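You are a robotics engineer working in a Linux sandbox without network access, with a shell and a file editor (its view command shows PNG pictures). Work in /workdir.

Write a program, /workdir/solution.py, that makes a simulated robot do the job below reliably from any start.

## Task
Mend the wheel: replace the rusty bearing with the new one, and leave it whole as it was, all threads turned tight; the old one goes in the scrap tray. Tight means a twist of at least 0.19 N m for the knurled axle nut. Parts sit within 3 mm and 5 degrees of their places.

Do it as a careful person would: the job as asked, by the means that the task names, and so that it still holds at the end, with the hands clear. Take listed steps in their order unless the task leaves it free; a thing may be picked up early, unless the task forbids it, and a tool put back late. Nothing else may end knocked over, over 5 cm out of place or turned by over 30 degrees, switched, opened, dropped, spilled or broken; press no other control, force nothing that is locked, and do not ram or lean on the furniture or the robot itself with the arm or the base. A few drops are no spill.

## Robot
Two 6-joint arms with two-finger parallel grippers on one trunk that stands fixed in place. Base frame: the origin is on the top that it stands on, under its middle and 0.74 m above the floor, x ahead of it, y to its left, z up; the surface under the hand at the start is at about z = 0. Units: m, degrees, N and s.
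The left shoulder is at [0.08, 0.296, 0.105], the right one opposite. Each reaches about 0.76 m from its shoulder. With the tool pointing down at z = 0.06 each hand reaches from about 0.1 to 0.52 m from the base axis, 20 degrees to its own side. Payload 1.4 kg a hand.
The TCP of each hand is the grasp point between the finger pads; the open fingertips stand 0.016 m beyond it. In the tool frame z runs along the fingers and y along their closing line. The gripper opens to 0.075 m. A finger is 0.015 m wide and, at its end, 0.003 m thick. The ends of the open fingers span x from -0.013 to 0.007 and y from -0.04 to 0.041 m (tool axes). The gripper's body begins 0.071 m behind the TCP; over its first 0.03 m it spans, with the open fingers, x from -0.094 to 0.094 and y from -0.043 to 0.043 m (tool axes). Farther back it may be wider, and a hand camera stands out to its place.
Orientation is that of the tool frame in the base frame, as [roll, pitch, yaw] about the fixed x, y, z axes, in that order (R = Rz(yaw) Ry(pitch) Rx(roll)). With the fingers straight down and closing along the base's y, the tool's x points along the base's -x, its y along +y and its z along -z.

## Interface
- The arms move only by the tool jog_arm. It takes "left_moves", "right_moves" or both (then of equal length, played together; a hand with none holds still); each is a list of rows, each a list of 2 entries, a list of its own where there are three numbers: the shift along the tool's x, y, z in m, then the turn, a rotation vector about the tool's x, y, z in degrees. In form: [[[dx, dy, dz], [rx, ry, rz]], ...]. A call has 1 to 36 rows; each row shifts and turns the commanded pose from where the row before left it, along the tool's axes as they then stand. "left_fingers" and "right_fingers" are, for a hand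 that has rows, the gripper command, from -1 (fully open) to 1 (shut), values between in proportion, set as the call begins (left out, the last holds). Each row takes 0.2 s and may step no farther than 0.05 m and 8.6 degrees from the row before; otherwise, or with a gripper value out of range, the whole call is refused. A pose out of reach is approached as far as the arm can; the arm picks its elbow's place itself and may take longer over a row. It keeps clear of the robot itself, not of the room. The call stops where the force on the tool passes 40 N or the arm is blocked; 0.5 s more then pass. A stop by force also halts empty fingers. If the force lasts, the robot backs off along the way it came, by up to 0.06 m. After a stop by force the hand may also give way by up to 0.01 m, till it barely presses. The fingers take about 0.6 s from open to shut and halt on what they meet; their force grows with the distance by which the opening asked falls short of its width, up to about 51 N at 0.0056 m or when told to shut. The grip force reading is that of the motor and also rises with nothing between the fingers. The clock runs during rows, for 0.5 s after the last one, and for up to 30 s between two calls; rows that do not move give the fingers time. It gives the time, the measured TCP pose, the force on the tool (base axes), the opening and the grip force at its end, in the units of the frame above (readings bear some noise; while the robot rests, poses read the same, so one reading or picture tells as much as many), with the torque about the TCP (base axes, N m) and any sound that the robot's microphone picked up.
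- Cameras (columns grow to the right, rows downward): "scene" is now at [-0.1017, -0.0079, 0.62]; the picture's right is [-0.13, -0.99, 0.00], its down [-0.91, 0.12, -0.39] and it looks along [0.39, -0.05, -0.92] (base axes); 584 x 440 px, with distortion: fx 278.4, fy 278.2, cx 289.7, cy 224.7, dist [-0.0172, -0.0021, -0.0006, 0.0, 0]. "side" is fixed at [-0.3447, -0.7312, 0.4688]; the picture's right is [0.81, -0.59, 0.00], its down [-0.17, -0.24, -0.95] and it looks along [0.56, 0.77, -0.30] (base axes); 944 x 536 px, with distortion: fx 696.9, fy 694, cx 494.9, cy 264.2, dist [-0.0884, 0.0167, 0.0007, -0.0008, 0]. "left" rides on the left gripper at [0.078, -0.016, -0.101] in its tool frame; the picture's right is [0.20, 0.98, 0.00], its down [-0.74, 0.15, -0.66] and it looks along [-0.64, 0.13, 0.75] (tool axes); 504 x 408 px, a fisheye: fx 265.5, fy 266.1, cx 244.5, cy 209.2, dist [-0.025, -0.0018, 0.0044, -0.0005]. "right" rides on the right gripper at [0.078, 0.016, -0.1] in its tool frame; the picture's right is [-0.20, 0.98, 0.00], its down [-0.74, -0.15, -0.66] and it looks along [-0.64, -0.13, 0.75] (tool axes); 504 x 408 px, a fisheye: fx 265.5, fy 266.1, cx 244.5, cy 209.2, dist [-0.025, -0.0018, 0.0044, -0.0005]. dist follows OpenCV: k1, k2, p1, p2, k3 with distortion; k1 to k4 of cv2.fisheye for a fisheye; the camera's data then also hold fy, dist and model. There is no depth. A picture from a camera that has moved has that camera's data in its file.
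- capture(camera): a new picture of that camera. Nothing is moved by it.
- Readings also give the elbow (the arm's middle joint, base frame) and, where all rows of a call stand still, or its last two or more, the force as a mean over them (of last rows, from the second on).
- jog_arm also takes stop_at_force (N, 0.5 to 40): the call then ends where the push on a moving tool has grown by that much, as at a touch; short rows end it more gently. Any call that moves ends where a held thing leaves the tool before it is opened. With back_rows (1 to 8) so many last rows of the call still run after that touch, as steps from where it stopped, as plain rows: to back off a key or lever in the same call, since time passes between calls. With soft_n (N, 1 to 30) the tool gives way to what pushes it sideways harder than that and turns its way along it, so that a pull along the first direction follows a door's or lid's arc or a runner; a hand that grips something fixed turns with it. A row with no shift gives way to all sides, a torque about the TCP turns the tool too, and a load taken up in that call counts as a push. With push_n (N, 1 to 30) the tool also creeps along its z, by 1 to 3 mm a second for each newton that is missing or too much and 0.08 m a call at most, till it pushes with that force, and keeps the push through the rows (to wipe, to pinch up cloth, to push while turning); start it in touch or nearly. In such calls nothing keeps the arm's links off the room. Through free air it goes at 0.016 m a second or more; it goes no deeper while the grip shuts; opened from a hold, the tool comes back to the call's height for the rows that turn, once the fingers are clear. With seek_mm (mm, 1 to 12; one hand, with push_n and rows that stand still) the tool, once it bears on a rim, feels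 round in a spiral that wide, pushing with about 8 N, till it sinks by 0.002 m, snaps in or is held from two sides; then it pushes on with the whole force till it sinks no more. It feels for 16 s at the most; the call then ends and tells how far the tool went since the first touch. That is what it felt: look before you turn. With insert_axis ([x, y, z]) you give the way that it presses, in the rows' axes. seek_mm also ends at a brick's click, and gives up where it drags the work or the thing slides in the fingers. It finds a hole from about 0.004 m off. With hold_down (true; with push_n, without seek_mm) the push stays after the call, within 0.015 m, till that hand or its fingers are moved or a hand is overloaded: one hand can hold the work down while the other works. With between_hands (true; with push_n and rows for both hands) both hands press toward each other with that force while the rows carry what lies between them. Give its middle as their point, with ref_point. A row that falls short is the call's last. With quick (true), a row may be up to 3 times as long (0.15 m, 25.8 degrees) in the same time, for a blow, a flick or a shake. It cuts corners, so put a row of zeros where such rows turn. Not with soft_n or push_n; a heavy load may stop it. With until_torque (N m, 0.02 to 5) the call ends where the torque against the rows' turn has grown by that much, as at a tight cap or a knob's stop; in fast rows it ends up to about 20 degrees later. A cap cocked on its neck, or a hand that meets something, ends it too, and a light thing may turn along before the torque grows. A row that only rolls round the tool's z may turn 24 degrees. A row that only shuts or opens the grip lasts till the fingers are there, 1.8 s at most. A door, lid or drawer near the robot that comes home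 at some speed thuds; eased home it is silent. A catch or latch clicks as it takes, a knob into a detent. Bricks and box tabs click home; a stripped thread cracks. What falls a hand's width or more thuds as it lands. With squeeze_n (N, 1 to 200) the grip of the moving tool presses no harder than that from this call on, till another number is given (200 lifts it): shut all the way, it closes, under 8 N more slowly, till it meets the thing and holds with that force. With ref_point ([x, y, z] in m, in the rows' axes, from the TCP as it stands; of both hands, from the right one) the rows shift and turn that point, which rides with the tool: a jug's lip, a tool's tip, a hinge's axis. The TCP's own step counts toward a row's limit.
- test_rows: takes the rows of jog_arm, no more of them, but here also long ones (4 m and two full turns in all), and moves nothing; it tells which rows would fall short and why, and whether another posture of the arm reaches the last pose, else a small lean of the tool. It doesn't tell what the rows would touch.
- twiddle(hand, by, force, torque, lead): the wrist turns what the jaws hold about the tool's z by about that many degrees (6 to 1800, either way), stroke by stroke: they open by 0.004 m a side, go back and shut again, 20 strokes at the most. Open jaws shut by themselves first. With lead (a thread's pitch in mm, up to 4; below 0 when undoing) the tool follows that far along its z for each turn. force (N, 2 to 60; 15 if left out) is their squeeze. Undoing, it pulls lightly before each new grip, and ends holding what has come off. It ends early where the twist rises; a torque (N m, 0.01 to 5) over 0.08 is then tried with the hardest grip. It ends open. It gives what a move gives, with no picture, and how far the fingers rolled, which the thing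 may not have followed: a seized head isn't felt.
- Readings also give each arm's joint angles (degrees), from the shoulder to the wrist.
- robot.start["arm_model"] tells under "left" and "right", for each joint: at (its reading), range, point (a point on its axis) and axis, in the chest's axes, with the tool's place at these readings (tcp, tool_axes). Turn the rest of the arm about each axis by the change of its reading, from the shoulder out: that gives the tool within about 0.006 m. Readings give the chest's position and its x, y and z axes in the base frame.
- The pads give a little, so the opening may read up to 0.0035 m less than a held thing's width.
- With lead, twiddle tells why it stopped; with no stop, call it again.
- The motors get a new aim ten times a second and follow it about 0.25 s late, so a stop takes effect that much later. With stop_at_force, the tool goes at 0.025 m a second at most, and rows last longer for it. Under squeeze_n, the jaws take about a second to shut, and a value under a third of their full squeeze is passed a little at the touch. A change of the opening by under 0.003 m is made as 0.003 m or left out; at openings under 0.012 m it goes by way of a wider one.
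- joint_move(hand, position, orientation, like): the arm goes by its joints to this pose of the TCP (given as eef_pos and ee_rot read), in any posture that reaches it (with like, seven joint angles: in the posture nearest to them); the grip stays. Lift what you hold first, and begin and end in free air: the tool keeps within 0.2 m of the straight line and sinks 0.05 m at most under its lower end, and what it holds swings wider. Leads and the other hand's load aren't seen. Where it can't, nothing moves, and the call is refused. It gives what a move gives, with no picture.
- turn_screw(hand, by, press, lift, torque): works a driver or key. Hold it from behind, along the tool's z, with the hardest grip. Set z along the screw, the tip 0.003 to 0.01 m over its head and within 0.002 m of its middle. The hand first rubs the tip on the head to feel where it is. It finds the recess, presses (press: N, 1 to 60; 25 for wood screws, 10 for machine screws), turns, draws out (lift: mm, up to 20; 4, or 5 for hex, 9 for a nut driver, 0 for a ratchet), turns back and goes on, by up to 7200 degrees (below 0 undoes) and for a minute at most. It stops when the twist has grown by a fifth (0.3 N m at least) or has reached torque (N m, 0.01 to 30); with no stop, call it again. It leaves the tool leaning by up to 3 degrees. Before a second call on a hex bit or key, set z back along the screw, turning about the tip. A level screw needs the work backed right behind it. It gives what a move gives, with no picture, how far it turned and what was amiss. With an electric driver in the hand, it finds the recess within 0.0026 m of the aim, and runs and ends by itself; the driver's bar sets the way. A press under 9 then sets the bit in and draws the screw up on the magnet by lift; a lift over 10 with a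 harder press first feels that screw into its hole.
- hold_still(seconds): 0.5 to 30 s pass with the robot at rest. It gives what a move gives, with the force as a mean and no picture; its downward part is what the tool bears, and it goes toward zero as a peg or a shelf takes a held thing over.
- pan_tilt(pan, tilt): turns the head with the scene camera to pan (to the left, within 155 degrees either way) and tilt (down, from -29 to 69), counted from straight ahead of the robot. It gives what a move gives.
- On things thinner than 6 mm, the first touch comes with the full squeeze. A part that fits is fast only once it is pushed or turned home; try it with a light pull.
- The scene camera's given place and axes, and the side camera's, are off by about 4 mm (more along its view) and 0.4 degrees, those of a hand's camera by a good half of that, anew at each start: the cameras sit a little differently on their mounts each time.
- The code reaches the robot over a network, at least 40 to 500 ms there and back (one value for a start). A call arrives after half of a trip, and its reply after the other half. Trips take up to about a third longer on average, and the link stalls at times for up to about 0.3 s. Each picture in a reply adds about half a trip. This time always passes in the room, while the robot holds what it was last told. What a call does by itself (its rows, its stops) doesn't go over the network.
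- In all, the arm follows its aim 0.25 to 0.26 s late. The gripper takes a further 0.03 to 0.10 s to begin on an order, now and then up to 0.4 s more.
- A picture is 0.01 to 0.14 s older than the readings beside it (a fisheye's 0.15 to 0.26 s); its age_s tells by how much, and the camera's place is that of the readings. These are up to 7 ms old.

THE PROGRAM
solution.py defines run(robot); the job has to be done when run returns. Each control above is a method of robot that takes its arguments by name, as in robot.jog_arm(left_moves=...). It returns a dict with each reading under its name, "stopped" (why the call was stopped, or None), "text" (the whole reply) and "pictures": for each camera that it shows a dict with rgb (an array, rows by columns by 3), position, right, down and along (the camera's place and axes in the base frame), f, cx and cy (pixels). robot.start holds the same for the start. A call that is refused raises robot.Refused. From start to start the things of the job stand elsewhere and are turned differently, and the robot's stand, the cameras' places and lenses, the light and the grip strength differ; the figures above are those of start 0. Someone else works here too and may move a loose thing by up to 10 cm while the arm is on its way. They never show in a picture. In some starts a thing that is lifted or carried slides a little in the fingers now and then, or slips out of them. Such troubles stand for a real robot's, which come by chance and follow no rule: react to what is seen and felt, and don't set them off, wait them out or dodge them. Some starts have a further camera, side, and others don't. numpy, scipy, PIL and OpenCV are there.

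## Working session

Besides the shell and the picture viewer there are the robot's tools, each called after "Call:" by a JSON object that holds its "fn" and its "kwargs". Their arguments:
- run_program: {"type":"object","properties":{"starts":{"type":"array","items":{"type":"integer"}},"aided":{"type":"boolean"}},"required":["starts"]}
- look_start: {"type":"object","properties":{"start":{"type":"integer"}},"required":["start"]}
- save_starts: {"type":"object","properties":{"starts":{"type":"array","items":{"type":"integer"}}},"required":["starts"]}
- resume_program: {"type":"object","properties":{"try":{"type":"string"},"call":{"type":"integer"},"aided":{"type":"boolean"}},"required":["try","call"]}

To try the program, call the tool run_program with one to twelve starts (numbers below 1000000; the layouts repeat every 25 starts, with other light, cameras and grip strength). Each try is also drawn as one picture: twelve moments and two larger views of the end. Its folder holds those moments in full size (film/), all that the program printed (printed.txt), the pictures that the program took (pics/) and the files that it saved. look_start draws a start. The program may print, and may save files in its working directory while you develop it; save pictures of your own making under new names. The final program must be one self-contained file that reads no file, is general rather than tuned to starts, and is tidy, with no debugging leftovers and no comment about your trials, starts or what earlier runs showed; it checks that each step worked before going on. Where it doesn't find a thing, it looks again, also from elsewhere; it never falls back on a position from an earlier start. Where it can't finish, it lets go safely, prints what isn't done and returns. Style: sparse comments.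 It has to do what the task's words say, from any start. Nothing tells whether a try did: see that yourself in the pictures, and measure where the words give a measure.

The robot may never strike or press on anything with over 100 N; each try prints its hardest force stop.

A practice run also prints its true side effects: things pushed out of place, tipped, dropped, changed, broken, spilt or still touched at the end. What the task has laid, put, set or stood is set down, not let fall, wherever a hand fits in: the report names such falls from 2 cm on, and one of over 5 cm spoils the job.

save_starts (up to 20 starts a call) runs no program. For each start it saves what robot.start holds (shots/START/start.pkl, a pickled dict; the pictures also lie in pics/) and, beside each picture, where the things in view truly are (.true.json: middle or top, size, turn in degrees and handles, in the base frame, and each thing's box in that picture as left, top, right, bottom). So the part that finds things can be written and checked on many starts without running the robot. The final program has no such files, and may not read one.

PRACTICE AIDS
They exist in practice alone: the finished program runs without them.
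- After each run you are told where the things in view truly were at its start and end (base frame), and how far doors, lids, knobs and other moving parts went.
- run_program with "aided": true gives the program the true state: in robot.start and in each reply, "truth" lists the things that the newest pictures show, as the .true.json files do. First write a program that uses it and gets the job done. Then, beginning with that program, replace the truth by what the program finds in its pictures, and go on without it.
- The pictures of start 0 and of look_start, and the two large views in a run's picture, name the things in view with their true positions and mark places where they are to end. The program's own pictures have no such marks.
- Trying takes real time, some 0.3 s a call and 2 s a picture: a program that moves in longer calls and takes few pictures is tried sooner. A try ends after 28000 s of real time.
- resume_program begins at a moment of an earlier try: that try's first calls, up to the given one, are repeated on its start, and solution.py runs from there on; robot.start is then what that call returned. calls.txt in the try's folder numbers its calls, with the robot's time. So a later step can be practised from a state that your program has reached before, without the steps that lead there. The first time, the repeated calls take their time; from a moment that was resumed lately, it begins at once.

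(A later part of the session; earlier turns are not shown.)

Call:
{"fn": "run_program", "kwargs": {"starts": [1,3,5,11,13,16,17,18,27,34,37,44], "aided": true}}

```text
start 1: the program ran to its end; ended at 1194 s after 764 calls; force stops 0; side effects: none; picture: runs/027_start1/film.png
truly, at the start (base frame, m): bearing middle [0.114, -0.097, 0.008], turned 160.0 degrees; sack truck wheel middle [0.165, 0.05, 0.071], turned -90.0 degrees; bearing middle [0.165, 0.05, 0.1], turned -90.0 degrees; spacer collar middle [0.165, 0.05, 0.113], turned -90.0 degrees; knurled axle nut middle [0.165, 0.05, 0.127], turned -90.0 degrees; hub cap middle [0.165, 0.05, 0.144], turned -90.0 degrees; scrap tray inside top [0.26, -0.22, 0.004], turned -90.0 degrees; scrap tray middle [0.26, -0.22, 0.018], turned -90.0 degrees; leaflet middle [0.448, 0.114, 0.133], turned -80.0 degrees; deadbolt middle [0.665, -0.01, 0.01], turned -11.0 degrees
truly, at the end (base frame, m): bearing middle [0.165, 0.05, 0.042], turned 99.0 degrees; sack truck wheel middle [0.165, 0.05, 0.071], turned -88.0 degrees; bearing middle [0.165, 0.05, 0.1], turned -79.0 degrees; spacer collar middle [0.165, 0.05, 0.113], turned -90.0 degrees; knurled axle nut middle [0.165, 0.05, 0.127], turned -52.0 degrees; hub cap middle [0.165, 0.05, 0.144], turned -108.0 degrees; rusty bearing middle [0.261, -0.223, 0.012], turned -39.0 degrees; scrap tray inside top [0.26, -0.22, 0.004], turned -90.0 degrees; scrap tray middle [0.26, -0.22, 0.018], turned -90.0 degrees; bolt keep middle [0.315, 0.75, 0.012], turned -86.0 degrees
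truly, parts that move: way bar (green end pushed in: it drives in; red: o slides from -5 (shut) to 5 (open) mm: 5 at the start, 5 to 5 on the way, 5 at the end; electric cross screwdriver shaft turns from 0 (shut) to 360 (open) degrees: -0 at the start, -0 to -0 on the way, -0 at the end
nut: the nut does not come off
The wheel is mended.

start 3: the program ran to its end; ended at 663 s after 385 calls; force stops 0; side effects: none; picture: runs/027_start3/film.png
truly, at the start (base frame, m): bearing middle [0.121, -0.193, 0.008], turned 81.0 degrees; sack truck wheel middle [0.165, 0.0, 0.071], turned -90.0 degrees; bearing middle [0.165, 0.0, 0.1], turned -90.0 degrees; spacer collar middle [0.165, 0.0, 0.113], turned -90.0 degrees; knurled axle nut middle [0.165, 0.0, 0.127], turned -90.0 degrees; hub cap middle [0.165, 0.0, 0.144], turned -90.0 degrees; scrap tray inside top [0.26, -0.27, 0.004], turned -90.0 degrees; scrap tray middle [0.26, -0.27, 0.018], turned -90.0 degrees; leaflet middle [0.413, 0.108, 0.133], turned -85.0 degrees; deadbolt middle [0.665, -0.06, 0.01], turned -11.0 degrees; bolt keep middle [0.315, 0.7, 0.012], turned -86.0 degrees
truly, at the end (base frame, m): bearing middle [0.121, -0.193, 0.008], turned 81.0 degrees; sack truck wheel middle [0.129, 0.624, 0.028], turned 57.0 degrees; bearing middle [0.261, 0.56, 0.008], turned 31.0 degrees; spacer collar middle [0.218, 0.476, 0.005], turned 27.0 degrees; knurled axle nut middle [0.318, 0.494, 0.008], turned -17.0 degrees; hub cap middle [0.271, 0.409, 0.009], turned 6.0 degrees; rusty bearing middle [0.254, -0.27, 0.012], turned -46.0 degrees; scrap tray inside top [0.26, -0.27, 0.004], turned -90.0 degrees; scrap tray middle [0.26, -0.27, 0.018], turned -90.0 degrees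; bolt keep middle [0.315, 0.7, 0.012], turned -86.0 degrees; door key middle [0.429, 0.785, 0.042], turned -90.0 degrees; lock cover middle [0.305, 0.84, 0.007], turned -90.0 degrees
truly, parts that move: way bar (green end pushed in: it drives in; red: o slides from -5 (shut) to 5 (open) mm: 5 at the start, 5 to 5 on the way, 5 at the end; electric cross screwdriver shaft turns from 0 (shut) to 360 (open) degrees: -0 at the start, -0 to -0 on the way, -0 at the end
nut: the nut does not come off
new bearing: the right arm cannot reach that far
new bearing: the right arm cannot reach that far
new bearing: the right arm cannot reach that far
new bearing: the right arm cannot reach that far
new bearing: the right arm cannot reach that far
new bearing: the right arm cannot reach that far
Stopped: the new bearing could not be put in its place. Not done: fitting the new bearing, making room, fitting the wheel, fitting the outer bearing,

start 5: the program ran to its end; ended at 1094 s after 692 calls; force stops 0; side effects: none; picture: runs/027_start5/film.png
truly, at the start (base frame, m): bearing middle [0.161, -0.194, 0.008], turned -138.0 degrees; sack truck wheel middle [0.165, 0.05, 0.071], turned -90.0 degrees; bearing middle [0.165, 0.05, 0.1], turned -90.0 degrees; spacer collar middle [0.165, 0.05, 0.113], turned -90.0 degrees; knurled axle nut middle [0.165, 0.05, 0.127], turned -90.0 degrees; hub cap middle [0.165, 0.05, 0.144], turned -90.0 degrees; scrap tray inside top [0.26, -0.22, 0.004], turned -90.0 degrees; leaflet middle [0.39, 0.139, 0.133], turned -95.0 degrees; scrap tray middle [0.26, -0.22, 0.018], turned -90.0 degrees; deadbolt middle [0.665, -0.01, 0.01], turned -11.0 degrees
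truly, at the end (base frame, m): bearing middle [0.165, 0.05, 0.042], turned 81.0 degrees; sack truck wheel middle [0.165, 0.05, 0.071], turned -90.0 degrees; bearing middle [0.165, 0.05, 0.1], turned -68.0 degrees; spacer collar middle [0.165, 0.05, 0.113], turned -88.0 degrees; knurled axle nut middle [0.165, 0.05, 0.127], turned -161.0 degrees; hub cap middle [0.165, 0.05, 0.144], turned -91.0 degrees; rusty bearing middle [0.257, -0.221, 0.012], turned -41.0 degrees; scrap tray inside top [0.26, -0.22, 0.004], turned -90.0 degrees; scrap tray middle [0.26, -0.22, 0.018], turned -90.0 degrees; bolt keep middle [0.315, 0.75, 0.012], turned -86.0 degrees; leaflet middle [0.39, 0.139, 0.133], turned -95.0 degrees
truly, parts that move: way bar (green end pushed in: it drives in; red: o slides from -5 (shut) to 5 (open) mm: 5 at the start, 5 to 5 on the way, 5 at the end; electric cross screwdriver shaft turns from 0 (shut) to 360 (open) degrees: -0 at the start, -0 to -0 on the way, -0 at the end
The wheel is mended.

start 11: the program ran to its end; ended at 1302 s after 778 calls; force stops 0; side effects: none; picture: runs/027_start11/film.png
truly, at the start (base frame, m): bearing middle [0.249, -0.055, 0.008], turned -153.0 degrees; sack truck wheel middle [0.165, 0.05, 0.071], turned -90.0 degrees; bearing middle [0.165, 0.05, 0.1], turned -90.0 degrees; spacer collar middle [0.165, 0.05, 0.113], turned -90.0 degrees; knurled axle nut middle [0.165, 0.05, 0.127], turned -90.0 degrees; hub cap middle [0.165, 0.05, 0.144], turned -90.0 degrees; scrap tray inside top [0.26, -0.22, 0.004], turned -90.0 degrees; scrap tray middle [0.26, -0.22, 0.018], turned -90.0 degrees; leaflet middle [0.429, 0.111, 0.133], turned -99.0 degrees; deadbolt middle [0.665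, -0.01, 0.01], turned -11.0 degrees
truly, at the end (base frame, m): bearing middle [0.165, 0.05, 0.042], turned -28.0 degrees; sack truck wheel middle [0.166, 0.05, 0.071], turned -88.0 degrees; bearing middle [0.165, 0.05, 0.1], turned -81.0 degrees; spacer collar middle [0.165, 0.05, 0.113], turned -90.0 degrees; knurled axle nut middle [0.165, 0.05, 0.127], turned -104.0 degrees; hub cap middle [0.165, 0.05, 0.144], turned -89.0 degrees; rusty bearing middle [0.259, -0.225, 0.012], turned -41.0 degrees; scrap tray inside top [0.26, -0.22, 0.004], turned -90.0 degrees; scrap tray middle [0.26, -0.22, 0.018], turned -90.0 degrees; bolt keep middle [0.315, 0.75, 0.012], turned -86.0 degrees
truly, parts that move: way bar (green end pushed in: it drives in; red: o slides from -5 (shut) to 5 (open) mm: 5 at the start, 5 to 5 on the way, 5 at the end; electric cross screwdriver shaft turns from 0 (shut) to 360 (open) degrees: -0 at the start, -0 to -0 on the way, -0 at the end
nut: the nut does not come off
The wheel is mended.

start 13: the program ran to its end; ended at 644 s after 702 calls; force stops 0; side effects: none; picture: runs/027_start13/film.png
truly, at the start (base frame, m): bearing middle [0.028, -0.146, 0.008], turned -109.0 degrees; sack truck wheel middle [0.165, -0.05, 0.071], turned -90.0 degrees; bearing middle [0.165, -0.05, 0.1], turned -90.0 degrees; spacer collar middle [0.165, -0.05, 0.113], turned -90.0 degrees; knurled axle nut middle [0.165, -0.05, 0.127], turned -90.0 degrees; hub cap middle [0.165, -0.05, 0.144], turned -90.0 degrees; scrap tray inside top [0.26, -0.32, 0.004], turned -90.0 degrees; scrap tray middle [0.26, -0.32, 0.018], turned -90.0 degrees; leaflet middle [0.437, 0.033, 0.133], turned -109.0 degrees; deadbolt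 middle [0.665, -0.11, 0.01], turned -11.0 degrees; bolt keep middle [0.315, 0.65, 0.012], turned -86.0 degrees; way bar (green end pushed in: it drives in; red: o middle [0.514, 0.713, 0.108], slid to 0.005 (shut -0.005, open 0.005); electric cross screwdriver middle [0.519, 0.713, 0.159], turned -90.0 degrees; electric cross screwdriver shaft middle [0.52, 0.713, 0.055], turned to -0.0 degrees (shut 0.0, open 360.0); door key middle [0.429, 0.735, 0.042], turned -90.0 degrees
truly, at the end (base frame, m): bearing middle [0.26, -0.325, 0.028], turned -168.0 degrees; sack truck wheel middle [0.167, 0.583, 0.028], turned 53.0 degrees; bearing middle [0.319, 0.512, 0.008], turned 25.0 degrees; spacer collar middle [0.249, 0.454, 0.005], turned 23.0 degrees; knurled axle nut middle [0.361, 0.436, 0.008], turned 11.0 degrees; hub cap middle [0.292, 0.38, 0.009], turned 4.0 degrees; rusty bearing middle [0.259, -0.322, 0.012], turned -36.0 degrees; scrap tray inside top [0.26, -0.32, 0.004], turned -90.0 degrees; bolt keep middle [0.315, 0.65, 0.012], turned -86.0 degrees; scrap tray middle [0.26, -0.32, 0.018], turned -90.0 degrees; leaflet middle [0.437, 0.033, 0.133], turned -109.0 degrees; lock cover middle [0.305, 0.79, 0.007], turned -90.0 degrees; door key middle [0.429, 0.735, 0.042], turned -90.0 degrees; electric cross screwdriver middle [0.519, 0.713, 0.159], turned -90.0 degrees; way bar (green end pushed in: it drives in; red: o middle [0.514, 0.713, 0.108], slid to 0.005 (shut -0.005, open 0.005); square spindle middle [0.425, 0.78, 0.033], turned -90.0 degrees
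truly, parts that move: way bar (green end pushed in: it drives in; red: o slides from -5 (shut) to 5 (open) mm: 5 at the start, 5 to 5 on the way, 5 at the end; electric cross screwdriver shaft turns from 0 (shut) to 360 (open) degrees: -0 at the start, -0 to -0 on the way, -0 at the end
new bearing: the new bearing slipped out
new bearing: the right arm finds no clear way
new bearing: the right arm cannot reach that far
new bearing: the right arm cannot reach that far
new bearing: the right arm cannot reach that far
new bearing: the right arm cannot reach that far
Stopped: the new bearing could not be put in its place. Not done: fitting the new bearing, making room, fitting the wheel, fitting the outer bearing, 
the new bearing was not found

start 16: the program ran to its end; ended at 1218 s after 684 calls; force stops 0; side effects: none; picture: runs/027_start16/film.png
truly, at the start (base frame, m): bearing middle [0.018, -0.125, 0.008], turned 39.0 degrees; sack truck wheel middle [0.165, 0.05, 0.071], turned -90.0 degrees; bearing middle [0.165, 0.05, 0.1], turned -90.0 degrees; spacer collar middle [0.165, 0.05, 0.113], turned -90.0 degrees; knurled axle nut middle [0.165, 0.05, 0.127], turned -90.0 degrees; hub cap middle [0.165, 0.05, 0.144], turned -90.0 degrees; scrap tray inside top [0.19, -0.098, 0.004], turned -89.0 degrees; leaflet middle [0.418, 0.129, 0.133], turned -86.0 degrees; scrap tray middle [0.19, -0.098, 0.018], turned -89.0 degrees; deadbolt middle [0.665, -0.01, 0.01], turned -11.0 degrees
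truly, at the end (base frame, m): bearing middle [0.165, 0.05, 0.042], turned 139.0 degrees; sack truck wheel middle [0.165, 0.05, 0.071], turned -89.0 degrees; bearing middle [0.165, 0.05, 0.1], turned -88.0 degrees; spacer collar middle [0.165, 0.05, 0.113], turned -89.0 degrees; knurled axle nut middle [0.165, 0.05, 0.127], turned -50.0 degrees; hub cap middle [0.165, 0.05, 0.144], turned -91.0 degrees; rusty bearing middle [0.187, -0.099, 0.012], turned -48.0 degrees; scrap tray inside top [0.19, -0.098, 0.004], turned -89.0 degrees; scrap tray middle [0.19, -0.098, 0.018], turned -89.0 degrees; bolt keep middle [0.315, 0.75, 0.012], turned -86.0 degrees
truly, parts that move: way bar (green end pushed in: it drives in; red: o slides from -5 (shut) to 5 (open) mm: 5 at the start, 5 to 5 on the way, 5 at the end; electric cross screwdriver shaft turns from 0 (shut) to 360 (open) degrees: -0 at the start, -0 to -0 on the way, -0 at the end
The wheel is mended.

start 17: the program ran to its end; ended at 1505 s after 939 calls; force stops 0; side effects: none; picture: runs/027_start17/film.png
truly, at the start (base frame, m): bearing middle [-0.003, -0.113, 0.008], turned -132.0 degrees; sack truck wheel middle [0.165, -0.05, 0.071], turned -90.0 degrees; bearing middle [0.165, -0.05, 0.1], turned -90.0 degrees; spacer collar middle [0.165, -0.05, 0.113], turned -90.0 degrees; knurled axle nut middle [0.165, -0.05, 0.127], turned -90.0 degrees; hub cap middle [0.165, -0.05, 0.144], turned -90.0 degrees; scrap tray inside top [0.26, -0.32, 0.004], turned -90.0 degrees; scrap tray middle [0.26, -0.32, 0.018], turned -90.0 degrees; leaflet middle [0.447, -0.079, 0.133], turned -85.0 degrees; bolt keep middle [0.315, 0.65, 0.012], turned -86.0 degrees; way bar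 (green end pushed in: it drives in; red: o middle [0.514, 0.713, 0.108], slid to 0.005 (shut -0.005, open 0.005); electric cross screwdriver middle [0.519, 0.713, 0.159], turned -90.0 degrees; deadbolt middle [0.665, -0.11, 0.01], turned -11.0 degrees; electric cross screwdriver shaft middle [0.52, 0.713, 0.055], turned to -0.0 degrees (shut 0.0, open 360.0); door key middle [0.429, 0.735, 0.042], turned -90.0 degrees
truly, at the end (base frame, m): bearing middle [0.165, -0.05, 0.042], turned -54.0 degrees; sack truck wheel middle [0.164, -0.05, 0.071], turned -90.0 degrees; bearing middle [0.165, -0.05, 0.1], turned -91.0 degrees; spacer collar middle [0.165, -0.05, 0.113], turned -167.0 degrees; knurled axle nut middle [0.165, -0.05, 0.127], turned -5.0 degrees; hub cap middle [0.165, -0.05, 0.144], turned 154.0 degrees; rusty bearing middle [0.263, -0.321, 0.012], turned -33.0 degrees; scrap tray inside top [0.26, -0.32, 0.004], turned -90.0 degrees; scrap tray middle [0.26, -0.32, 0.018], turned -90.0 degrees; bolt keep middle [0.315, 0.65, 0.012], turned -86.0 degrees; leaflet middle [0.447, -0.079, 0.133], turned -85.0 degrees; door key middle [0.429, 0.735, 0.042], turned -90.0 degrees; lock cover middle [0.305, 0.79, 0.007], turned -90.0 degrees; electric cross screwdriver middle [0.519, 0.713, 0.159], turned -90.0 degrees; way bar (green end pushed in: it drives in; red: o middle [0.514, 0.713, 0.108], slid to 0.005 (shut -0.005, open 0.005); square spindle middle [0.425, 0.78, 0.033], turned -90.0 degrees
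truly, parts that move: way bar (green end pushed in: it drives in; red: o slides from -5 (shut) to 5 (open) mm: 5 at the start, 5 to 5 on the way, 5 at the end; electric cross screwdriver shaft turns from 0 (shut) to 360 (open) degrees: -0 at the start, -0 to -0 on the way, -0 at the end
cap: the cap could not be picked up
The wheel is mended.

start 18: the program ran to its end; ended at 492 s after 546 calls; force stops 0; side effects: none; picture: runs/027_start18/film.png
truly, at the start (base frame, m): bearing middle [0.004, -0.213, 0.008], turned 171.0 degrees; sack truck wheel middle [0.165, 0.0, 0.071], turned -90.0 degrees; bearing middle [0.165, 0.0, 0.1], turned -90.0 degrees; spacer collar middle [0.165, 0.0, 0.113], turned -90.0 degrees; knurled axle nut middle [0.165, 0.0, 0.127], turned -90.0 degrees; hub cap middle [0.165, 0.0, 0.144], turned -90.0 degrees; scrap tray inside top [0.26, -0.27, 0.004], turned -90.0 degrees; scrap tray middle [0.26, -0.27, 0.018], turned -90.0 degrees; leaflet middle [0.367, 0.088, 0.133], turned -91.0 degrees; bolt keep middle [0.315, 0.7, 0.012], turned -86.0 degrees; deadbolt middle [0.665, -0.06, 0.01], turned -11.0 degrees; door key middle [0.429, 0.785, 0.042], turned -90.0 degrees
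truly, at the end (base frame, m): bearing middle [0.004, -0.213, 0.008], turned 171.0 degrees; sack truck wheel middle [0.152, 0.616, 0.028], turned 56.0 degrees; bearing middle [0.22, 0.478, 0.008], turned 35.0 degrees; spacer collar middle [0.335, 0.482, 0.005], turned 16.0 degrees; knurled axle nut middle [0.271, 0.412, 0.008], turned -28.0 degrees; hub cap middle [0.349, 0.397, 0.009], turned 1.0 degrees; rusty bearing middle [0.256, -0.272, 0.012], turned -34.0 degrees; scrap tray inside top [0.26, -0.27, 0.004], turned -90.0 degrees; scrap tray middle [0.26, -0.27, 0.018], turned -90.0 degrees; bolt keep middle [0.315, 0.7, 0.012], turned -86.0 degrees; leaflet middle [0.367, 0.088, 0.133], turned -91.0 degrees; door key middle [0.429, 0.785, 0.042], turned -90.0 degrees; lock cover middle [0.305, 0.84, 0.007], turned -90.0 degrees
truly, parts that move: way bar (green end pushed in: it drives in; red: o slides from -5 (shut) to 5 (open) mm: 5 at the start, 5 to 5 on the way, 5 at the end; electric cross screwdriver shaft turns from 0 (shut) to 360 (open) degrees: -0 at the start, -0 to -0 on the way, -0 at the end
new bearing: the right hand cannot get to the new bearing
new bearing: the right hand cannot get to the new bearing
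new bearing: the right hand cannot get to the new bearing
new bearing: the right hand cannot get to the new bearing
new bearing: the right hand cannot get to the new bearing
new bearing: the right hand cannot get to the new bearing
Stopped: the new bearing could not be put in its place. Not done: fitting the new bearing, making room, fitting the wheel, fitting the outer bearing,

start 27: the program ran to its end; ended at 1014 s after 683 calls; force stops 0; side effects: none; picture: runs/027_start27/film.png
truly, at the start (base frame, m): bearing middle [0.111, -0.098, 0.008], turned -143.0 degrees; sack truck wheel middle [0.165, 0.05, 0.071], turned -90.0 degrees; bearing middle [0.165, 0.05, 0.1], turned -90.0 degrees; spacer collar middle [0.165, 0.05, 0.113], turned -90.0 degrees; knurled axle nut middle [0.165, 0.05, 0.127], turned -90.0 degrees; hub cap middle [0.165, 0.05, 0.144], turned -90.0 degrees; scrap tray inside top [0.26, -0.22, 0.004], turned -90.0 degrees; scrap tray middle [0.26, -0.22, 0.018], turned -90.0 degrees; leaflet middle [0.466, 0.005, 0.133], turned -87.0 degrees
truly, at the end (base frame, m): bearing middle [0.165, 0.05, 0.042], turned 52.0 degrees; sack truck wheel middle [0.165, 0.05, 0.071], turned -89.0 degrees; bearing middle [0.165, 0.05, 0.1], turned -67.0 degrees; spacer collar middle [0.165, 0.05, 0.113], turned -89.0 degrees; knurled axle nut middle [0.165, 0.05, 0.127], turned -46.0 degrees; hub cap middle [0.165, 0.05, 0.144], turned -88.0 degrees; rusty bearing middle [0.261, -0.225, 0.012], turned -43.0 degrees; scrap tray inside top [0.26, -0.22, 0.004], turned -90.0 degrees; scrap tray middle [0.26, -0.22, 0.018], turned -90.0 degrees; leaflet middle [0.466, 0.005, 0.133], turned -87.0 degrees; bolt keep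 middle [0.315, 0.75, 0.012], turned -86.0 degrees
truly, parts that move: way bar (green end pushed in: it drives in; red: o slides from -5 (shut) to 5 (open) mm: 5 at the start, 5 to 5 on the way, 5 at the end; electric cross screwdriver shaft turns from 0 (shut) to 360 (open) degrees: -0 at the start, -0 to -0 on the way, -0 at the end
The wheel is mended.

start 34: the program ran to its end; ended at 1072 s after 666 calls; force stops 0; side effects: none; picture: runs/027_start34/film.png
truly, at the start (base frame, m): bearing middle [0.169, -0.07, 0.008], turned -69.0 degrees; sack truck wheel middle [0.165, 0.05, 0.071], turned -90.0 degrees; bearing middle [0.165, 0.05, 0.1], turned -90.0 degrees; spacer collar middle [0.165, 0.05, 0.113], turned -90.0 degrees; knurled axle nut middle [0.165, 0.05, 0.127], turned -90.0 degrees; hub cap middle [0.165, 0.05, 0.144], turned -90.0 degrees; scrap tray inside top [0.26, -0.22, 0.004], turned -90.0 degrees; scrap tray middle [0.26, -0.22, 0.018], turned -90.0 degrees; leaflet middle [0.436, 0.118, 0.133], turned -84.0 degrees; deadbolt middle [0.665, -0.01, 0.01], turned -11.0 degrees
truly, at the end (base frame, m): bearing middle [0.165, 0.05, 0.042], turned -160.0 degrees; sack truck wheel middle [0.165, 0.05, 0.071], turned -89.0 degrees; bearing middle [0.165, 0.05, 0.1], turned -83.0 degrees; spacer collar middle [0.165, 0.05, 0.113], turned -89.0 degrees; knurled axle nut middle [0.165, 0.05, 0.127], turned -112.0 degrees; hub cap middle [0.165, 0.05, 0.144], turned -91.0 degrees; rusty bearing middle [0.257, -0.226, 0.012], turned -48.0 degrees; scrap tray inside top [0.26, -0.22, 0.004], turned -90.0 degrees; scrap tray middle [0.26, -0.22, 0.018], turned -90.0 degrees; bolt keep middle [0.315, 0.75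, 0.012], turned -86.0 degrees
truly, parts that move: electric cross screwdriver shaft turns from 0 (shut) to 360 (open) degrees: -0 at the start, -0 to -0 on the way, -0 at the end; way bar (green end pushed in: it drives in; red: o slides from -5 (shut) to 5 (open) mm: 5 at the start, 5 to 5 on the way, 5 at the end
The wheel is mended.

start 37: the program ran to its end; ended at 1083 s after 687 calls; force stops 0; side effects: none; picture: runs/027_start37/film.png
truly, at the start (base frame, m): bearing middle [0.274, -0.05, 0.008], turned 133.0 degrees; sack truck wheel middle [0.165, 0.1, 0.071], turned -90.0 degrees; bearing middle [0.165, 0.1, 0.1], turned -90.0 degrees; spacer collar middle [0.165, 0.1, 0.113], turned -90.0 degrees; knurled axle nut middle [0.165, 0.1, 0.127], turned -90.0 degrees; hub cap middle [0.165, 0.1, 0.144], turned -90.0 degrees; scrap tray inside top [0.26, -0.17, 0.004], turned -90.0 degrees; leaflet middle [0.444, 0.143, 0.133], turned -88.0 degrees; scrap tray middle [0.26, -0.17, 0.018], turned -90.0 degrees
truly, at the end (base frame, m): bearing middle [0.165, 0.1, 0.042], turned -30.0 degrees; sack truck wheel middle [0.165, 0.099, 0.071], turned -90.0 degrees; bearing middle [0.165, 0.1, 0.1], turned -91.0 degrees; spacer collar middle [0.165, 0.1, 0.113], turned -93.0 degrees; knurled axle nut middle [0.165, 0.1, 0.127], turned -80.0 degrees; hub cap middle [0.165, 0.1, 0.144], turned -91.0 degrees; rusty bearing middle [0.261, -0.175, 0.012], turned -44.0 degrees; scrap tray inside top [0.26, -0.17, 0.004], turned -90.0 degrees; scrap tray middle [0.26, -0.17, 0.018], turned -90.0 degrees; bolt keep middle [0.315, 0.8, 0.012], turned -86.0 degrees
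truly, parts that move: way bar (green end pushed in: it drives in; red: o slides from -5 (shut) to 5 (open) mm: 5 at the start, 5 to 5 on the way, 5 at the end; electric cross screwdriver shaft turns from 0 (shut) to 360 (open) degrees: -0 at the start, -0 to -0 on the way, -0 at the end
The wheel is mended.

start 44: the program ran to its end; ended at 588 s after 388 calls; force stops 3, the hardest at 40 N; side effects: none; picture: runs/027_start44/film.png
truly, at the start (base frame, m): bearing middle [0.116, -0.018, 0.008], turned 152.0 degrees; sack truck wheel middle [0.165, 0.1, 0.071], turned -90.0 degrees; bearing middle [0.165, 0.1, 0.1], turned -90.0 degrees; spacer collar middle [0.165, 0.1, 0.113], turned -90.0 degrees; knurled axle nut middle [0.165, 0.1, 0.127], turned -90.0 degrees; hub cap middle [0.165, 0.1, 0.144], turned -90.0 degrees; scrap tray inside top [0.26, -0.17, 0.004], turned -90.0 degrees; leaflet middle [0.396, 0.149, 0.133], turned -99.0 degrees; scrap tray middle [0.26, -0.17, 0.018], turned -90.0 degrees
truly, at the end (base frame, m): bearing middle [0.136, 0.012, 0.008], turned 146.0 degrees; sack truck wheel middle [0.068, 0.634, 0.028], turned 58.0 degrees; bearing middle [0.163, 0.508, 0.008], turned 35.0 degrees; spacer collar middle [0.238, 0.538, 0.005], turned 27.0 degrees; knurled axle nut middle [0.316, 0.498, 0.008], turned -37.0 degrees; hub cap middle [0.251, 0.443, 0.009], turned 8.0 degrees; rusty bearing middle [0.258, -0.175, 0.012], turned -43.0 degrees; scrap tray inside top [0.26, -0.17, 0.004], turned -90.0 degrees; scrap tray middle [0.26, -0.17, 0.018], turned -90.0 degrees; bolt keep middle [0.315, 0.8, 0.012], turned -86.0 degrees; leaflet middle [0.396, 0.149, 0.133], turned -99.0 degrees
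truly, parts that move: way bar (green end pushed in: it drives in; red: o slides from -5 (shut) to 5 (open) mm: 5 at the start, 5 to 5 on the way, 5 at the end
ng slipped out
new bearing: stopped in row 1 (right hand): the force on the tool passed its limit at 40 N (the readings are from after the stop); the commanded pose 
new bearing: the new bearing slipped out
new bearing: stopped in row 4 (right hand): the force on the tool passed its limit at 40 N (the readings are from after the stop); the commanded pose 
new bearing: the new bearing slipped out
new bearing: stopped in row 1 (right hand): the force on the tool passed its limit at 40 N (the readings are from after the stop); the commanded pose 
Stopped: the new bearing could not be put in its place. Not done: fitting the new bearing, making room, fitting the wheel, fitting the outer bearing,
```

```bash
cd /workdir; echo; grep -n -A14 "step 8" runs/027_start3/log.txt | cut -c1-200; echo; awk '/step 8/{f=1} f' runs/027_start13/log.txt | grep -v "try tilt" | cut -c1-230 | head -60
```

```text
182: 636 === step 8 fitting the new bearing call 346 real 1035
183- 636 route right [ 232.1 -219.6  213. ] vias 0 room 70
184- 640   try tilt -19 yaw 60 aside 0 room 28 passing 33 grade 1
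185- 640   try tilt -25 yaw 50 aside 0 room 23 passing 37 grade 1
186- 640   try tilt -25 yaw -10 aside 0 room 23 passing 51 grade 3
187- 640   try tilt -19 yaw -70 aside 0 room 23 passing 24 grade 1
188- 640   try tilt -19 yaw -80 aside 0 room 22 passing 16 grade 1
189- 640   try tilt -19 yaw 50 aside 0 room 20 passing 37 grade 1
190- 640   try tilt -19 yaw 70 aside 0 room 20 passing 24 grade 1
191- 640   try tilt -25 yaw -10 aside -8 room 24 passing 43 grade 3
192- 640   try tilt -19 yaw 70 aside 8 room 25 passing 30 grade 1
193- 640   try tilt -19 yaw 60 aside 8 room 32 passing 39 grade 1
194- 640   try tilt -25 yaw 0 aside 8 room 22 passing 39 grade 1
195- 640   try tilt -25 yaw 0 aside 0 room 14 passing 31 grade 1
196- 640   try tilt -19 yaw -60 aside 0 room 17 passing 33 grade 1

 475 === step 8 fitting the new bearing call 293 real 799
 478 route right [ 232.1 -219.6  213. ] vias 0 room 36
 481 route right [  29.  -142.7   88.8] vias 0 room 25
 501   fit new bearing q=0.77 [-4.8  0.8  8.6] [-0.4 -1.1] pic 93
 502 route right [ 232.1 -219.6  213. ] vias 0 room 21
 507 route right [  27.5 -149.4   88.8] vias 0 room 41
 529   fit new bearing q=0.92 [-0.9 -2.5  1.3] [ 0.4 -0. ] pic 94
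 532   fit new bearing q=0.83 [-0.1  0.5  0.2] [0.3 0.2] pic 95
 535   grip new bearing gap 40.5 55.7 TRUE [  27 -147    0] t0 y-108
 538   !! stopped in row 9 (right hand): the held thing left the tool; the commanded pose is now the measured one gap 0.0
new bearing: the new bearing slipped out
 545 route right [  20.7 -134.5  150. ] vias 0 room 54
 548   fit new bearing q=0.95 [0.7 1.6 1.1] [-0.1 -0.2] pic 97
 550 route right [ 232.1 -219.6  213. ] vias 0 room 52
 554 route right [  28.1 -152.5   88.8] vias 0 room 42
 575   fit new bearing q=0.92 [-1.4 -0.9 -0.5] [0.4 0.2] pic 98
 577   fit new bearing q=0.89 [-0.8 -0.3 -1. ] [0.6 0.4] pic 99
 582   grip new bearing gap 40.8 56.2 TRUE [  25 -147    0] t0 y-94
 584   fit hold q=0.63 [ 1.1  0.6 -0.7] [0.2 1. ] pic 101
 584 route right [ -27.3 -111.7   77.8] vias 0 room 17
 584 route right [ -27.3 -111.7   77.8] vias 1 room 17
 584 route right [ -27.3 -111.7   77.8] vias 1 room 17
 584 route right [ -27.3 -111.7   77.8] vias 1 room 8
 584 route right [ -27.3 -111.7   77.8] vias 1 room -18
 584 route right [ -27.3 -111.7   77.8] vias 1 room -18
 584 route right [ -27.3 -111.7   77.8] vias 1 room 15
 584 route right [ -27.3 -111.7   77.8] vias 1 room 17
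 584 route right [ -27.3 -111.7   77.8] vias 1 room -7
 584 route right [ -27.3 -111.7   77.8] vias 1 room 17
 584 route right [ -27.3 -111.7   77.8] vias 1 room 17
 584 route right [ -27.3 -111.7   77.8] vias 1 room 15
 584 route right [ -27.3 -111.7   77.8] vias 2 room 17
 584 route right [ -27.3 -111.7   77.8] vias 2 room 17
 584 route right [ -27.3 -111.7   77.8] vias 2 room 1
 584 route right [ -27.3 -111.7   77.8] vias 2 room -18
new bearing: the right arm finds no clear way
new bearing: the right arm cannot reach that far
new bearing: the right arm cannot reach that far
new bearing: the right arm cannot reach that far
new bearing: the right arm cannot reach that far
Stopped: the new bearing could not be put in its place. Not done: fitting the new bearing, making room, fitting the wheel, fitting the outer bearing, fitting the collar, fitting the nut, fitting the cap, clearing the hands.
 594 route left [164.9 482.  213. ] vias 0 room 123
 598 route right [ 270.5 -320.4  128.1] vias 0 room 13
 603   tray 0.52 [ 262. -320.    0.] 90
 608   set down [ 261.6 -323.2   16. ] depth 0.004 TRUE [ 260 -325   20] t1 y-168
 613   tray 0.62 [ 262. -320.    0.] 90
 613   fit new bearing q=0.13 [14.4 29.3  1.7] [-0.2 -0.3] pic 105
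 613   fit new bearing q=0.00 [ 12. 204.  -4.] [0. 0.] pic 105
 613 route right [ 262. -320.  110.] vias 0 room 36
 618   fit new bearing q=0.00 [ 22. 208.   0.] [0. 0.] pic 106
 618 route right [ 269.9 -299.9  213. ] vias 0 room 55
 622 route right [ 402. -320.  110.] vias 0 room 63
 625 route right [ 194.9 -196.6  110. ] vias 0 room -11
 625 route right [ 194.9 -196.6  110. ] vias 1 room 23
 629 route right [ 221.6 -352.3  110. ] vias 0 room 25
 633 route right [ 459.6 -316.6  110. ] vias 0 room 32
 637   fit new bearing q=0.00 [199.5 212.8  -5.8] [-0.  -0.1] pic 111
 637 route right [122.  -77.5 200. ] vias 0 room -55
 637 route right [122.  -77.5 200. ] vias 1 room -23
 637 route right [122.  -77.5 200. ] vias 1 room -16
```

```bash
cd /workdir && awk '/step 8/{f=1} f' runs/027_start44/log.txt | grep -v "try tilt" | cut -c1-330 | head -50; echo; awk '/step 8/{f=1} f' runs/027_start18/log.txt | head -62 | awk '/try tilt/{printf "%s/%s/%s/%s/%s/%s ", $4,$6,$8,$10,$12,$14; next}{print}' | cut -c1-1500; grep survey runs/027_start18/log.txt
```

```text
 437 === step 8 fitting the new bearing call 269 real 745
 438 route right [ 232.4 -219.7  213. ] vias 0 room 32
 441 route right [115.3 -20.5  89.1] vias 0 room 50
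 446   fit new bearing q=0.84 [-4.8 -3.   0.2] [-0.1 -0.2] pic 87
 449   fit new bearing q=0.93 [0.6 1.3 0.9] [ 0.1 -0.2] pic 88
 453   grip new bearing gap 40.6 58.4 TRUE [114 -21   0] t0 y152
 456   !! stopped in row 10 (right hand): the held thing left the tool; the commanded pose is now the measured one gap 0.0
new bearing: the new bearing slipped out
 463 route right [109.1 -24.8 150. ] vias 0 room 52
 467   fit new bearing q=0.99 [26.3 33.1  3.7] [-0.4 -0.3] pic 90
 468 route right [ 232.4 -219.7  213. ] vias 0 room 52
 472 route right [132.5   3.4  88.8] vias 0 room 25
 477   fit new bearing q=0.80 [-0.5 -0.  -0.7] [-0.3  0.3] pic 91
 479   fit new bearing q=0.74 [-0.4  1.  -0.6] [-0.3  1.2] pic 92
 483   grip new bearing gap 0.0 41.4 TRUE [136  12   0] t0 y146
 484   !! stops so far: 1, the hardest at 40 N stopped in row 1 (right hand): the force on the tool passed its limit at 40 N (the readings are from after the stop); the commanded pose is now the measured one gap 32.5
new bearing: stopped in row 1 (right hand): the force on the tool passed its limit at 40 N (the readings are from after the stop); the commanded pose is now the measured one
 489   !! stops so far: 1, the hardest at 40 N gap 32.5
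 491 route right [ 232.4 -219.7  213. ] vias 0 room 80
 495   !! stops so far: 1, the hardest at 40 N gap 74.5
 495 route right [132.3   6.2  88.8] vias 0 room 26
 499   !! stops so far: 1, the hardest at 40 N gap 74.5
 499   fit new bearing q=0.89 [-0.3  0.8  0.9] [0.  0.1] pic 94
 502   !! stops so far: 1, the hardest at 40 N gap 74.5
 502   fit new bearing q=0.73 [ 0.1 -0.1  1. ] [-0.2  1. ] pic 95
 504   !! stops so far: 1, the hardest at 40 N gap 60.6
 506   !! stops so far: 1, the hardest at 40 N gap 44.7
 506   grip new bearing gap 44.7 57.9 TRUE [136  12   0] t0 y146
 507   !! stops so far: 1, the hardest at 40 N stopped in row 3 (right hand): the held thing left the tool; the commanded pose is now the measured one gap 0.0
new bearing: the new bearing slipped out
 508   !! stops so far: 1, the hardest at 40 N gap 0.0
 510   !! stops so far: 1, the hardest at 40 N gap 75.0
 514   !! stops so far: 1, the hardest at 40 N gap 75.0
 515 route right [134.    1.2 110. ] vias 0 room 42
 517   !! stops so far: 1, the hardest at 40 N gap 75.0
 517   fit new bearing q=0.98 [-0.8  7.4  1.9] [-0.3  0.4] pic 97
 518 route right [ 232.4 -219.7  213. ] vias 0 room 41
 522   !! stops so far: 1, the hardest at 40 N gap 75.0
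 522 route right [131.3   5.9  88.8] vias 0 room 25
 526   !! stops so far: 1, the hardest at 40 N gap 75.0
 526   fit new bearing q=0.81 [-0.6  0.5 -0.3] [-0.3  0.5] pic 98
 528   !! stops so far: 2, the hardest at 40 N stopped in row 4 (right hand): the force on the tool passed its limit at 40 N (the readings are from after the stop); the commanded pose is now the measured one gap 74.8
new bearing: stopped in row 4 (right hand): the force on the tool passed its limit at 40 N (the readings are from after the stop); the commanded pose is now the measured one
 532   !! stops so far: 2, the hardest at 40 N gap 75.0
 534 route right [ 232.4 -219.7  213. ] vias 0 room 71
 538   !! stops so far: 2, the hardest at 40 N gap 75.0
 538 route right [132.    6.5  88.8] vias 0 room 26
 542   !! stops so far: 2, the hardest at 40 N gap 75.0
 542   fit new bearing q=0.95 [-0.7  1.5 -0.2] [0.1 0.2] pic 99
 544   !! stops so far: 2, the hardest at 40 N gap 75.0

 439 === step 8 fitting the new bearing call 271 real 742
 442 route right [ 232.3 -219.7  213. ] vias 0 room 41
-25/-70/0/14/8/0 -25/70/0/14/8/0 -31/60/0/16/3/0 -31/50/0/16/-5/0 -31/40/0/16/-11/0 -31/30/0/16/-17/0 -31/0/0/15/-29/0 -31/20/0/15/-22/0 -31/10/0/15/-26/0 -31/-70/0/15/8/0 -31/70/0/15/8/0 -25/-60/0/10/11/0 -25/60/0/10/11/0 -31/40/8/21/-14/0 -25/60/8/17/13/1 -31/50/8/20/-8/0 -31/30/8/20/-20/0 -25/50/0/8/8/0 -31/20/8/18/-24/0 -25/50/8/15/7/0 -19/-70/0/9/5/0 -19/70/0/9/5/0 -25/-70/-8/14/14/1 -25/70/8/14/14/1 -31/-80/0/9/4/0 -31/80/0/9/4/0 -31/60/8/17/-1/0 -31/10/8/17/-28/0 -25/40/0/5/2/0 -25/-80/0/5/-0/0 -25/80/0/5/-0/0 -31/70/8/16/7/0 -31/0/-8/15/-26/0 -19/60/8/14/17/1 -31/-70/-8/15/16/1 -19/-60/0/6/11/0 -19/60/0/6/11/0 -25/40/8/11/1/0 -25/30/0/3/-3/0 -31/10/-8/14/-23/0 -31/20/-8/13/-19/0 -19/-60/-8/11/17/1 -25/30/8/8/-4/0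 -31/30/-8/12/-14/0 -19/-70/-8/10/10/0 -19/70/8/10/10/0 -31/40/-8/11/-9/0 -31/-80/-8/10/10/0 -31/80/8/10/10/0 -31/50/-8/10/-2/0 -19/50/8/8/20/1 -25/-80/-8/6/6/0 -25/80/8/6/6/0 -25/-60/-8/6/17/1 -25/20/8/5/-8/0 -39/50/0/19/-21/0 -31/0/8/7/-29/0 -25/-10/-8/2/-13/0 -25/10/8/2/-12/0 -25/-60/8/3/5/0 
  15 survey [164.   2.   0.] (array([ 0.3, -0.3,  0. ]), 90) (array([0.3, 0.1, 0. ]), 0) [ 0.  -0.2  0. ]
```

```bash
cd /workdir && cat mont.py | head -20; ls runs/027_start44/pics | sed -n '1,3p;$p'; ls runs/027_start44/pics/*.png | wc -l; ls runs/027_start44/pics/*.png | sed -n '88,104p' | xargs -n1 basename | tr '\n' ' '; ls runs/027_start44/film | head -30 | tr '\n' ' '
```

```text
import cv2,sys,numpy as np
def mont(files,out,cols=3,scale=1.0,labels=None):
    ims=[cv2.imread(f) if isinstance(f,str) else f for f in files]
    h=max(i.shape[0] for i in ims); w=max(i.shape[1] for i in ims)
    rows=(len(ims)+cols-1)//cols
    M=np.zeros((rows*h,cols*w,3),np.uint8)
    for k,i in enumerate(ims):
        r,c=divmod(k,cols); M[r*h:r*h+i.shape[0],c*w:c*w+i.shape[1]]=i
        lab=labels[k] if labels else (files[k][-22:] if isinstance(files[k],str) else str(k))
        cv2.putText(M,str(lab),(c*w+3,r*h+14),0,0.45,(0,255,255),1)
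    if scale!=1: M=cv2.resize(M,None,fx=scale,fy=scale,interpolation=cv2.INTER_AREA if scale<1 else cv2.INTER_CUBIC)
    cv2.imwrite(out,M)
if __name__=='__main__':
    mont(sys.argv[4:],sys.argv[1],int(sys.argv[2]),float(sys.argv[3]))
000_left.json
000_left.png
000_right.json
422_right.png
108
302_right.png 306_right.png 307_right.png 315_right.png 317_right.png 320_right.png 329_right.png 341_right.png 343_right.png 347_right.png 360_right.png 362_right.png 365_right.png 374_right.png 384_right.png 398_right.png 400_right.png 00_0s.png 01_22s.png 02_49s.png 03_77s.png 04_107s.png 05_138s.png 06_184s.png 07_247s.png 08_310s.png 09_387s.png 10_482s.png 11_588s.png 
```

```bash
cd /workdir && P=runs/027_start44/pics; python3 mont.py m.png 3 0.9 $P/329_right.png $P/341_right.png $P/343_right.png $P/347_right.png $P/362_right.png runs/027_start44/film/10_482s.png
```

```text
(no output)
```

View /workdir/m.png

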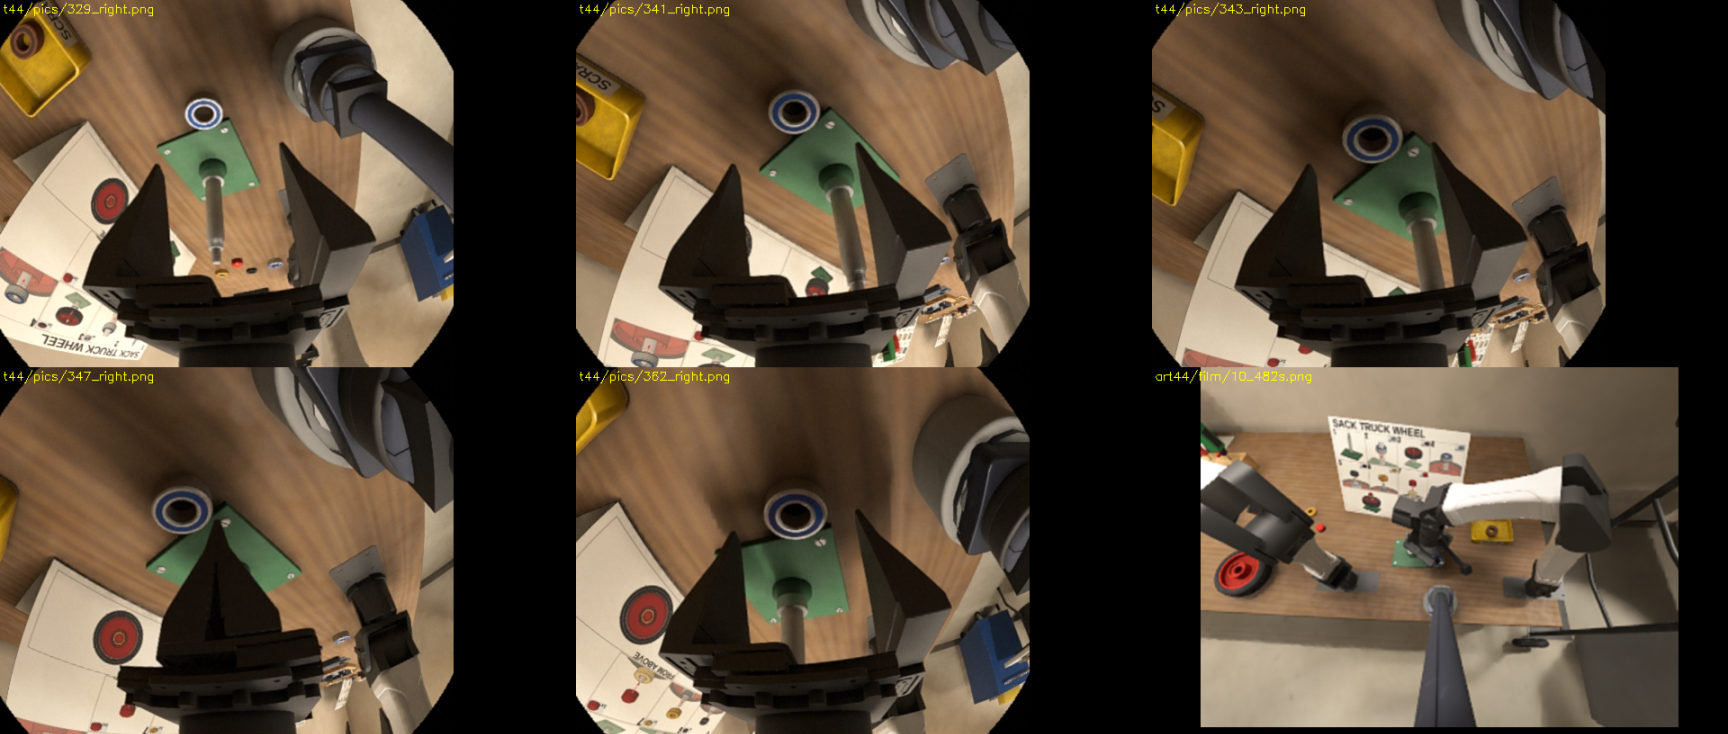

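```bash
cd /workdir && awk '/step 8/{f=1} f' runs/027_start44/log.txt | grep -B2 -A0 "route right \[13" | cut -c1-130 | head -20; grep survey runs/027_start44/log.txt; awk '/step 8/{f=1} f' runs/027_start44/log.txt | grep -c "try tilt"; cat runs/027_start44/pics/347_right.json | head -c 700; echo; sed -n '300,312p' runs/027_start44/calls.txt | cut -c1-100;  awk '/step 8/{f=1} f' runs/027_start3/log.txt | grep -v "try tilt" | cut -c1-150 | head; awk '/step 8/{f=1} f' runs/027_start3/log.txt | tail -n +14 | head -12 | cut -c1-120
```

```text
 472   try tilt -10 yaw -50 aside 0 room 2 passing -1 grade 0
 472   try tilt 5 yaw -20 aside 0 room 4 passing 25 grade 5
 472 route right [132.5   3.4  88.8] vias 0 room 25
--
 495   try tilt -19 yaw 40 aside -8 room 3 passing -9 grade 0
 495   try tilt 5 yaw 10 aside 0 room 2 passing 26 grade 5
 495 route right [132.3   6.2  88.8] vias 0 room 26
--
 510   !! stops so far: 1, the hardest at 40 N gap 75.0
 514   !! stops so far: 1, the hardest at 40 N gap 75.0
 515 route right [134.    1.2 110. ] vias 0 room 42
--
 522   try tilt -19 yaw 40 aside -8 room 2 passing -8 grade 0
 522   try tilt 5 yaw -20 aside 0 room 3 passing 25 grade 5
 522 route right [131.3   5.9  88.8] vias 0 room 25
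--
 538   try tilt -19 yaw 40 aside -8 room 3 passing -10 grade 0
 538   try tilt 5 yaw 10 aside 0 room 2 passing 26 grade 5
 538 route right [132.    6.5  88.8] vias 0 room 26
--
  15 survey [160.  98.   0.] (array([ 0.3, -0.2,  0. ]), 90) (array([0.3, 0.2, 0. ]), -8) [ 0.1 -0.   0. ]
16
{"position": [0.059, -0.0492, 0.138], "right": [-0.7443, 0.6537, 0.1371], "down": [0.4991, 0.4079, 0.7646], "along": [0.4439, 0.6374, -0.6298], "f": 265.5, "cx": 244.5, "cy": 209.2, "fy": 266.1, "dist": [-0.025, -0.0018, 0.0044, -0.0005], "model": "fisheye", "age_s": 0.204}
300 473.5 s test_rows
301 476.9 s jog_arm
302 477.0 s capture
303 479.3 s jog_arm
304 479.3 s capture
305 482.0 s jog_arm
306 483.4 s jog_arm
307 483.5 s capture
308 484.4 s jog_arm
309 489.4 s jog_arm
310 490.2 s joint_move
311 491.3 s pan_tilt
312 491.4 s test_rows
 636 === step 8 fitting the new bearing call 346 real 1035
 636 route right [ 232.1 -219.6  213. ] vias 0 room 70
 640 route right [ 123.8 -190.4   88.9] vias 0 room 51
 650   fit new bearing q=0.81 [ 9.1 -0.5  6.6] [-0.2 -0.1] pic 107
new bearing: the right arm cannot reach that far
new bearing: the right arm cannot reach that far
new bearing: the right arm cannot reach that far
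new bearing: the right arm cannot reach that far
new bearing: the right arm cannot reach that far
new bearing: the right arm cannot reach that far
 640   try tilt -25 yaw 0 aside 0 room 14 passing 31 grade 1
 640   try tilt -19 yaw -60 aside 0 room 17 passing 33 grade 1
 640   try tilt -25 yaw 100 aside 0 room 14 passing 7 grade 0
 640   try tilt -19 yaw -90 aside 0 room 16 passing 10 grade 0
 640   try tilt -25 yaw 60 aside 0 room 13 passing 33 grade 1
 640   try tilt -25 yaw -70 aside 0 room 13 passing 29 grade 1
 640   try tilt -19 yaw -80 aside -8 room 23 passing 23 grade 1
 640   try tilt -19 yaw -70 aside -8 room 23 passing 30 grade 1
 640   try tilt -25 yaw -20 aside 0 room 13 passing 51 grade 5
 640 route right [ 123.8 -190.4   88.9] vias 0 room 51
 650   fit new bearing q=0.81 [ 9.1 -0.5  6.6] [-0.2 -0.1] pic 107
new bearing: the right arm cannot reach that far
```

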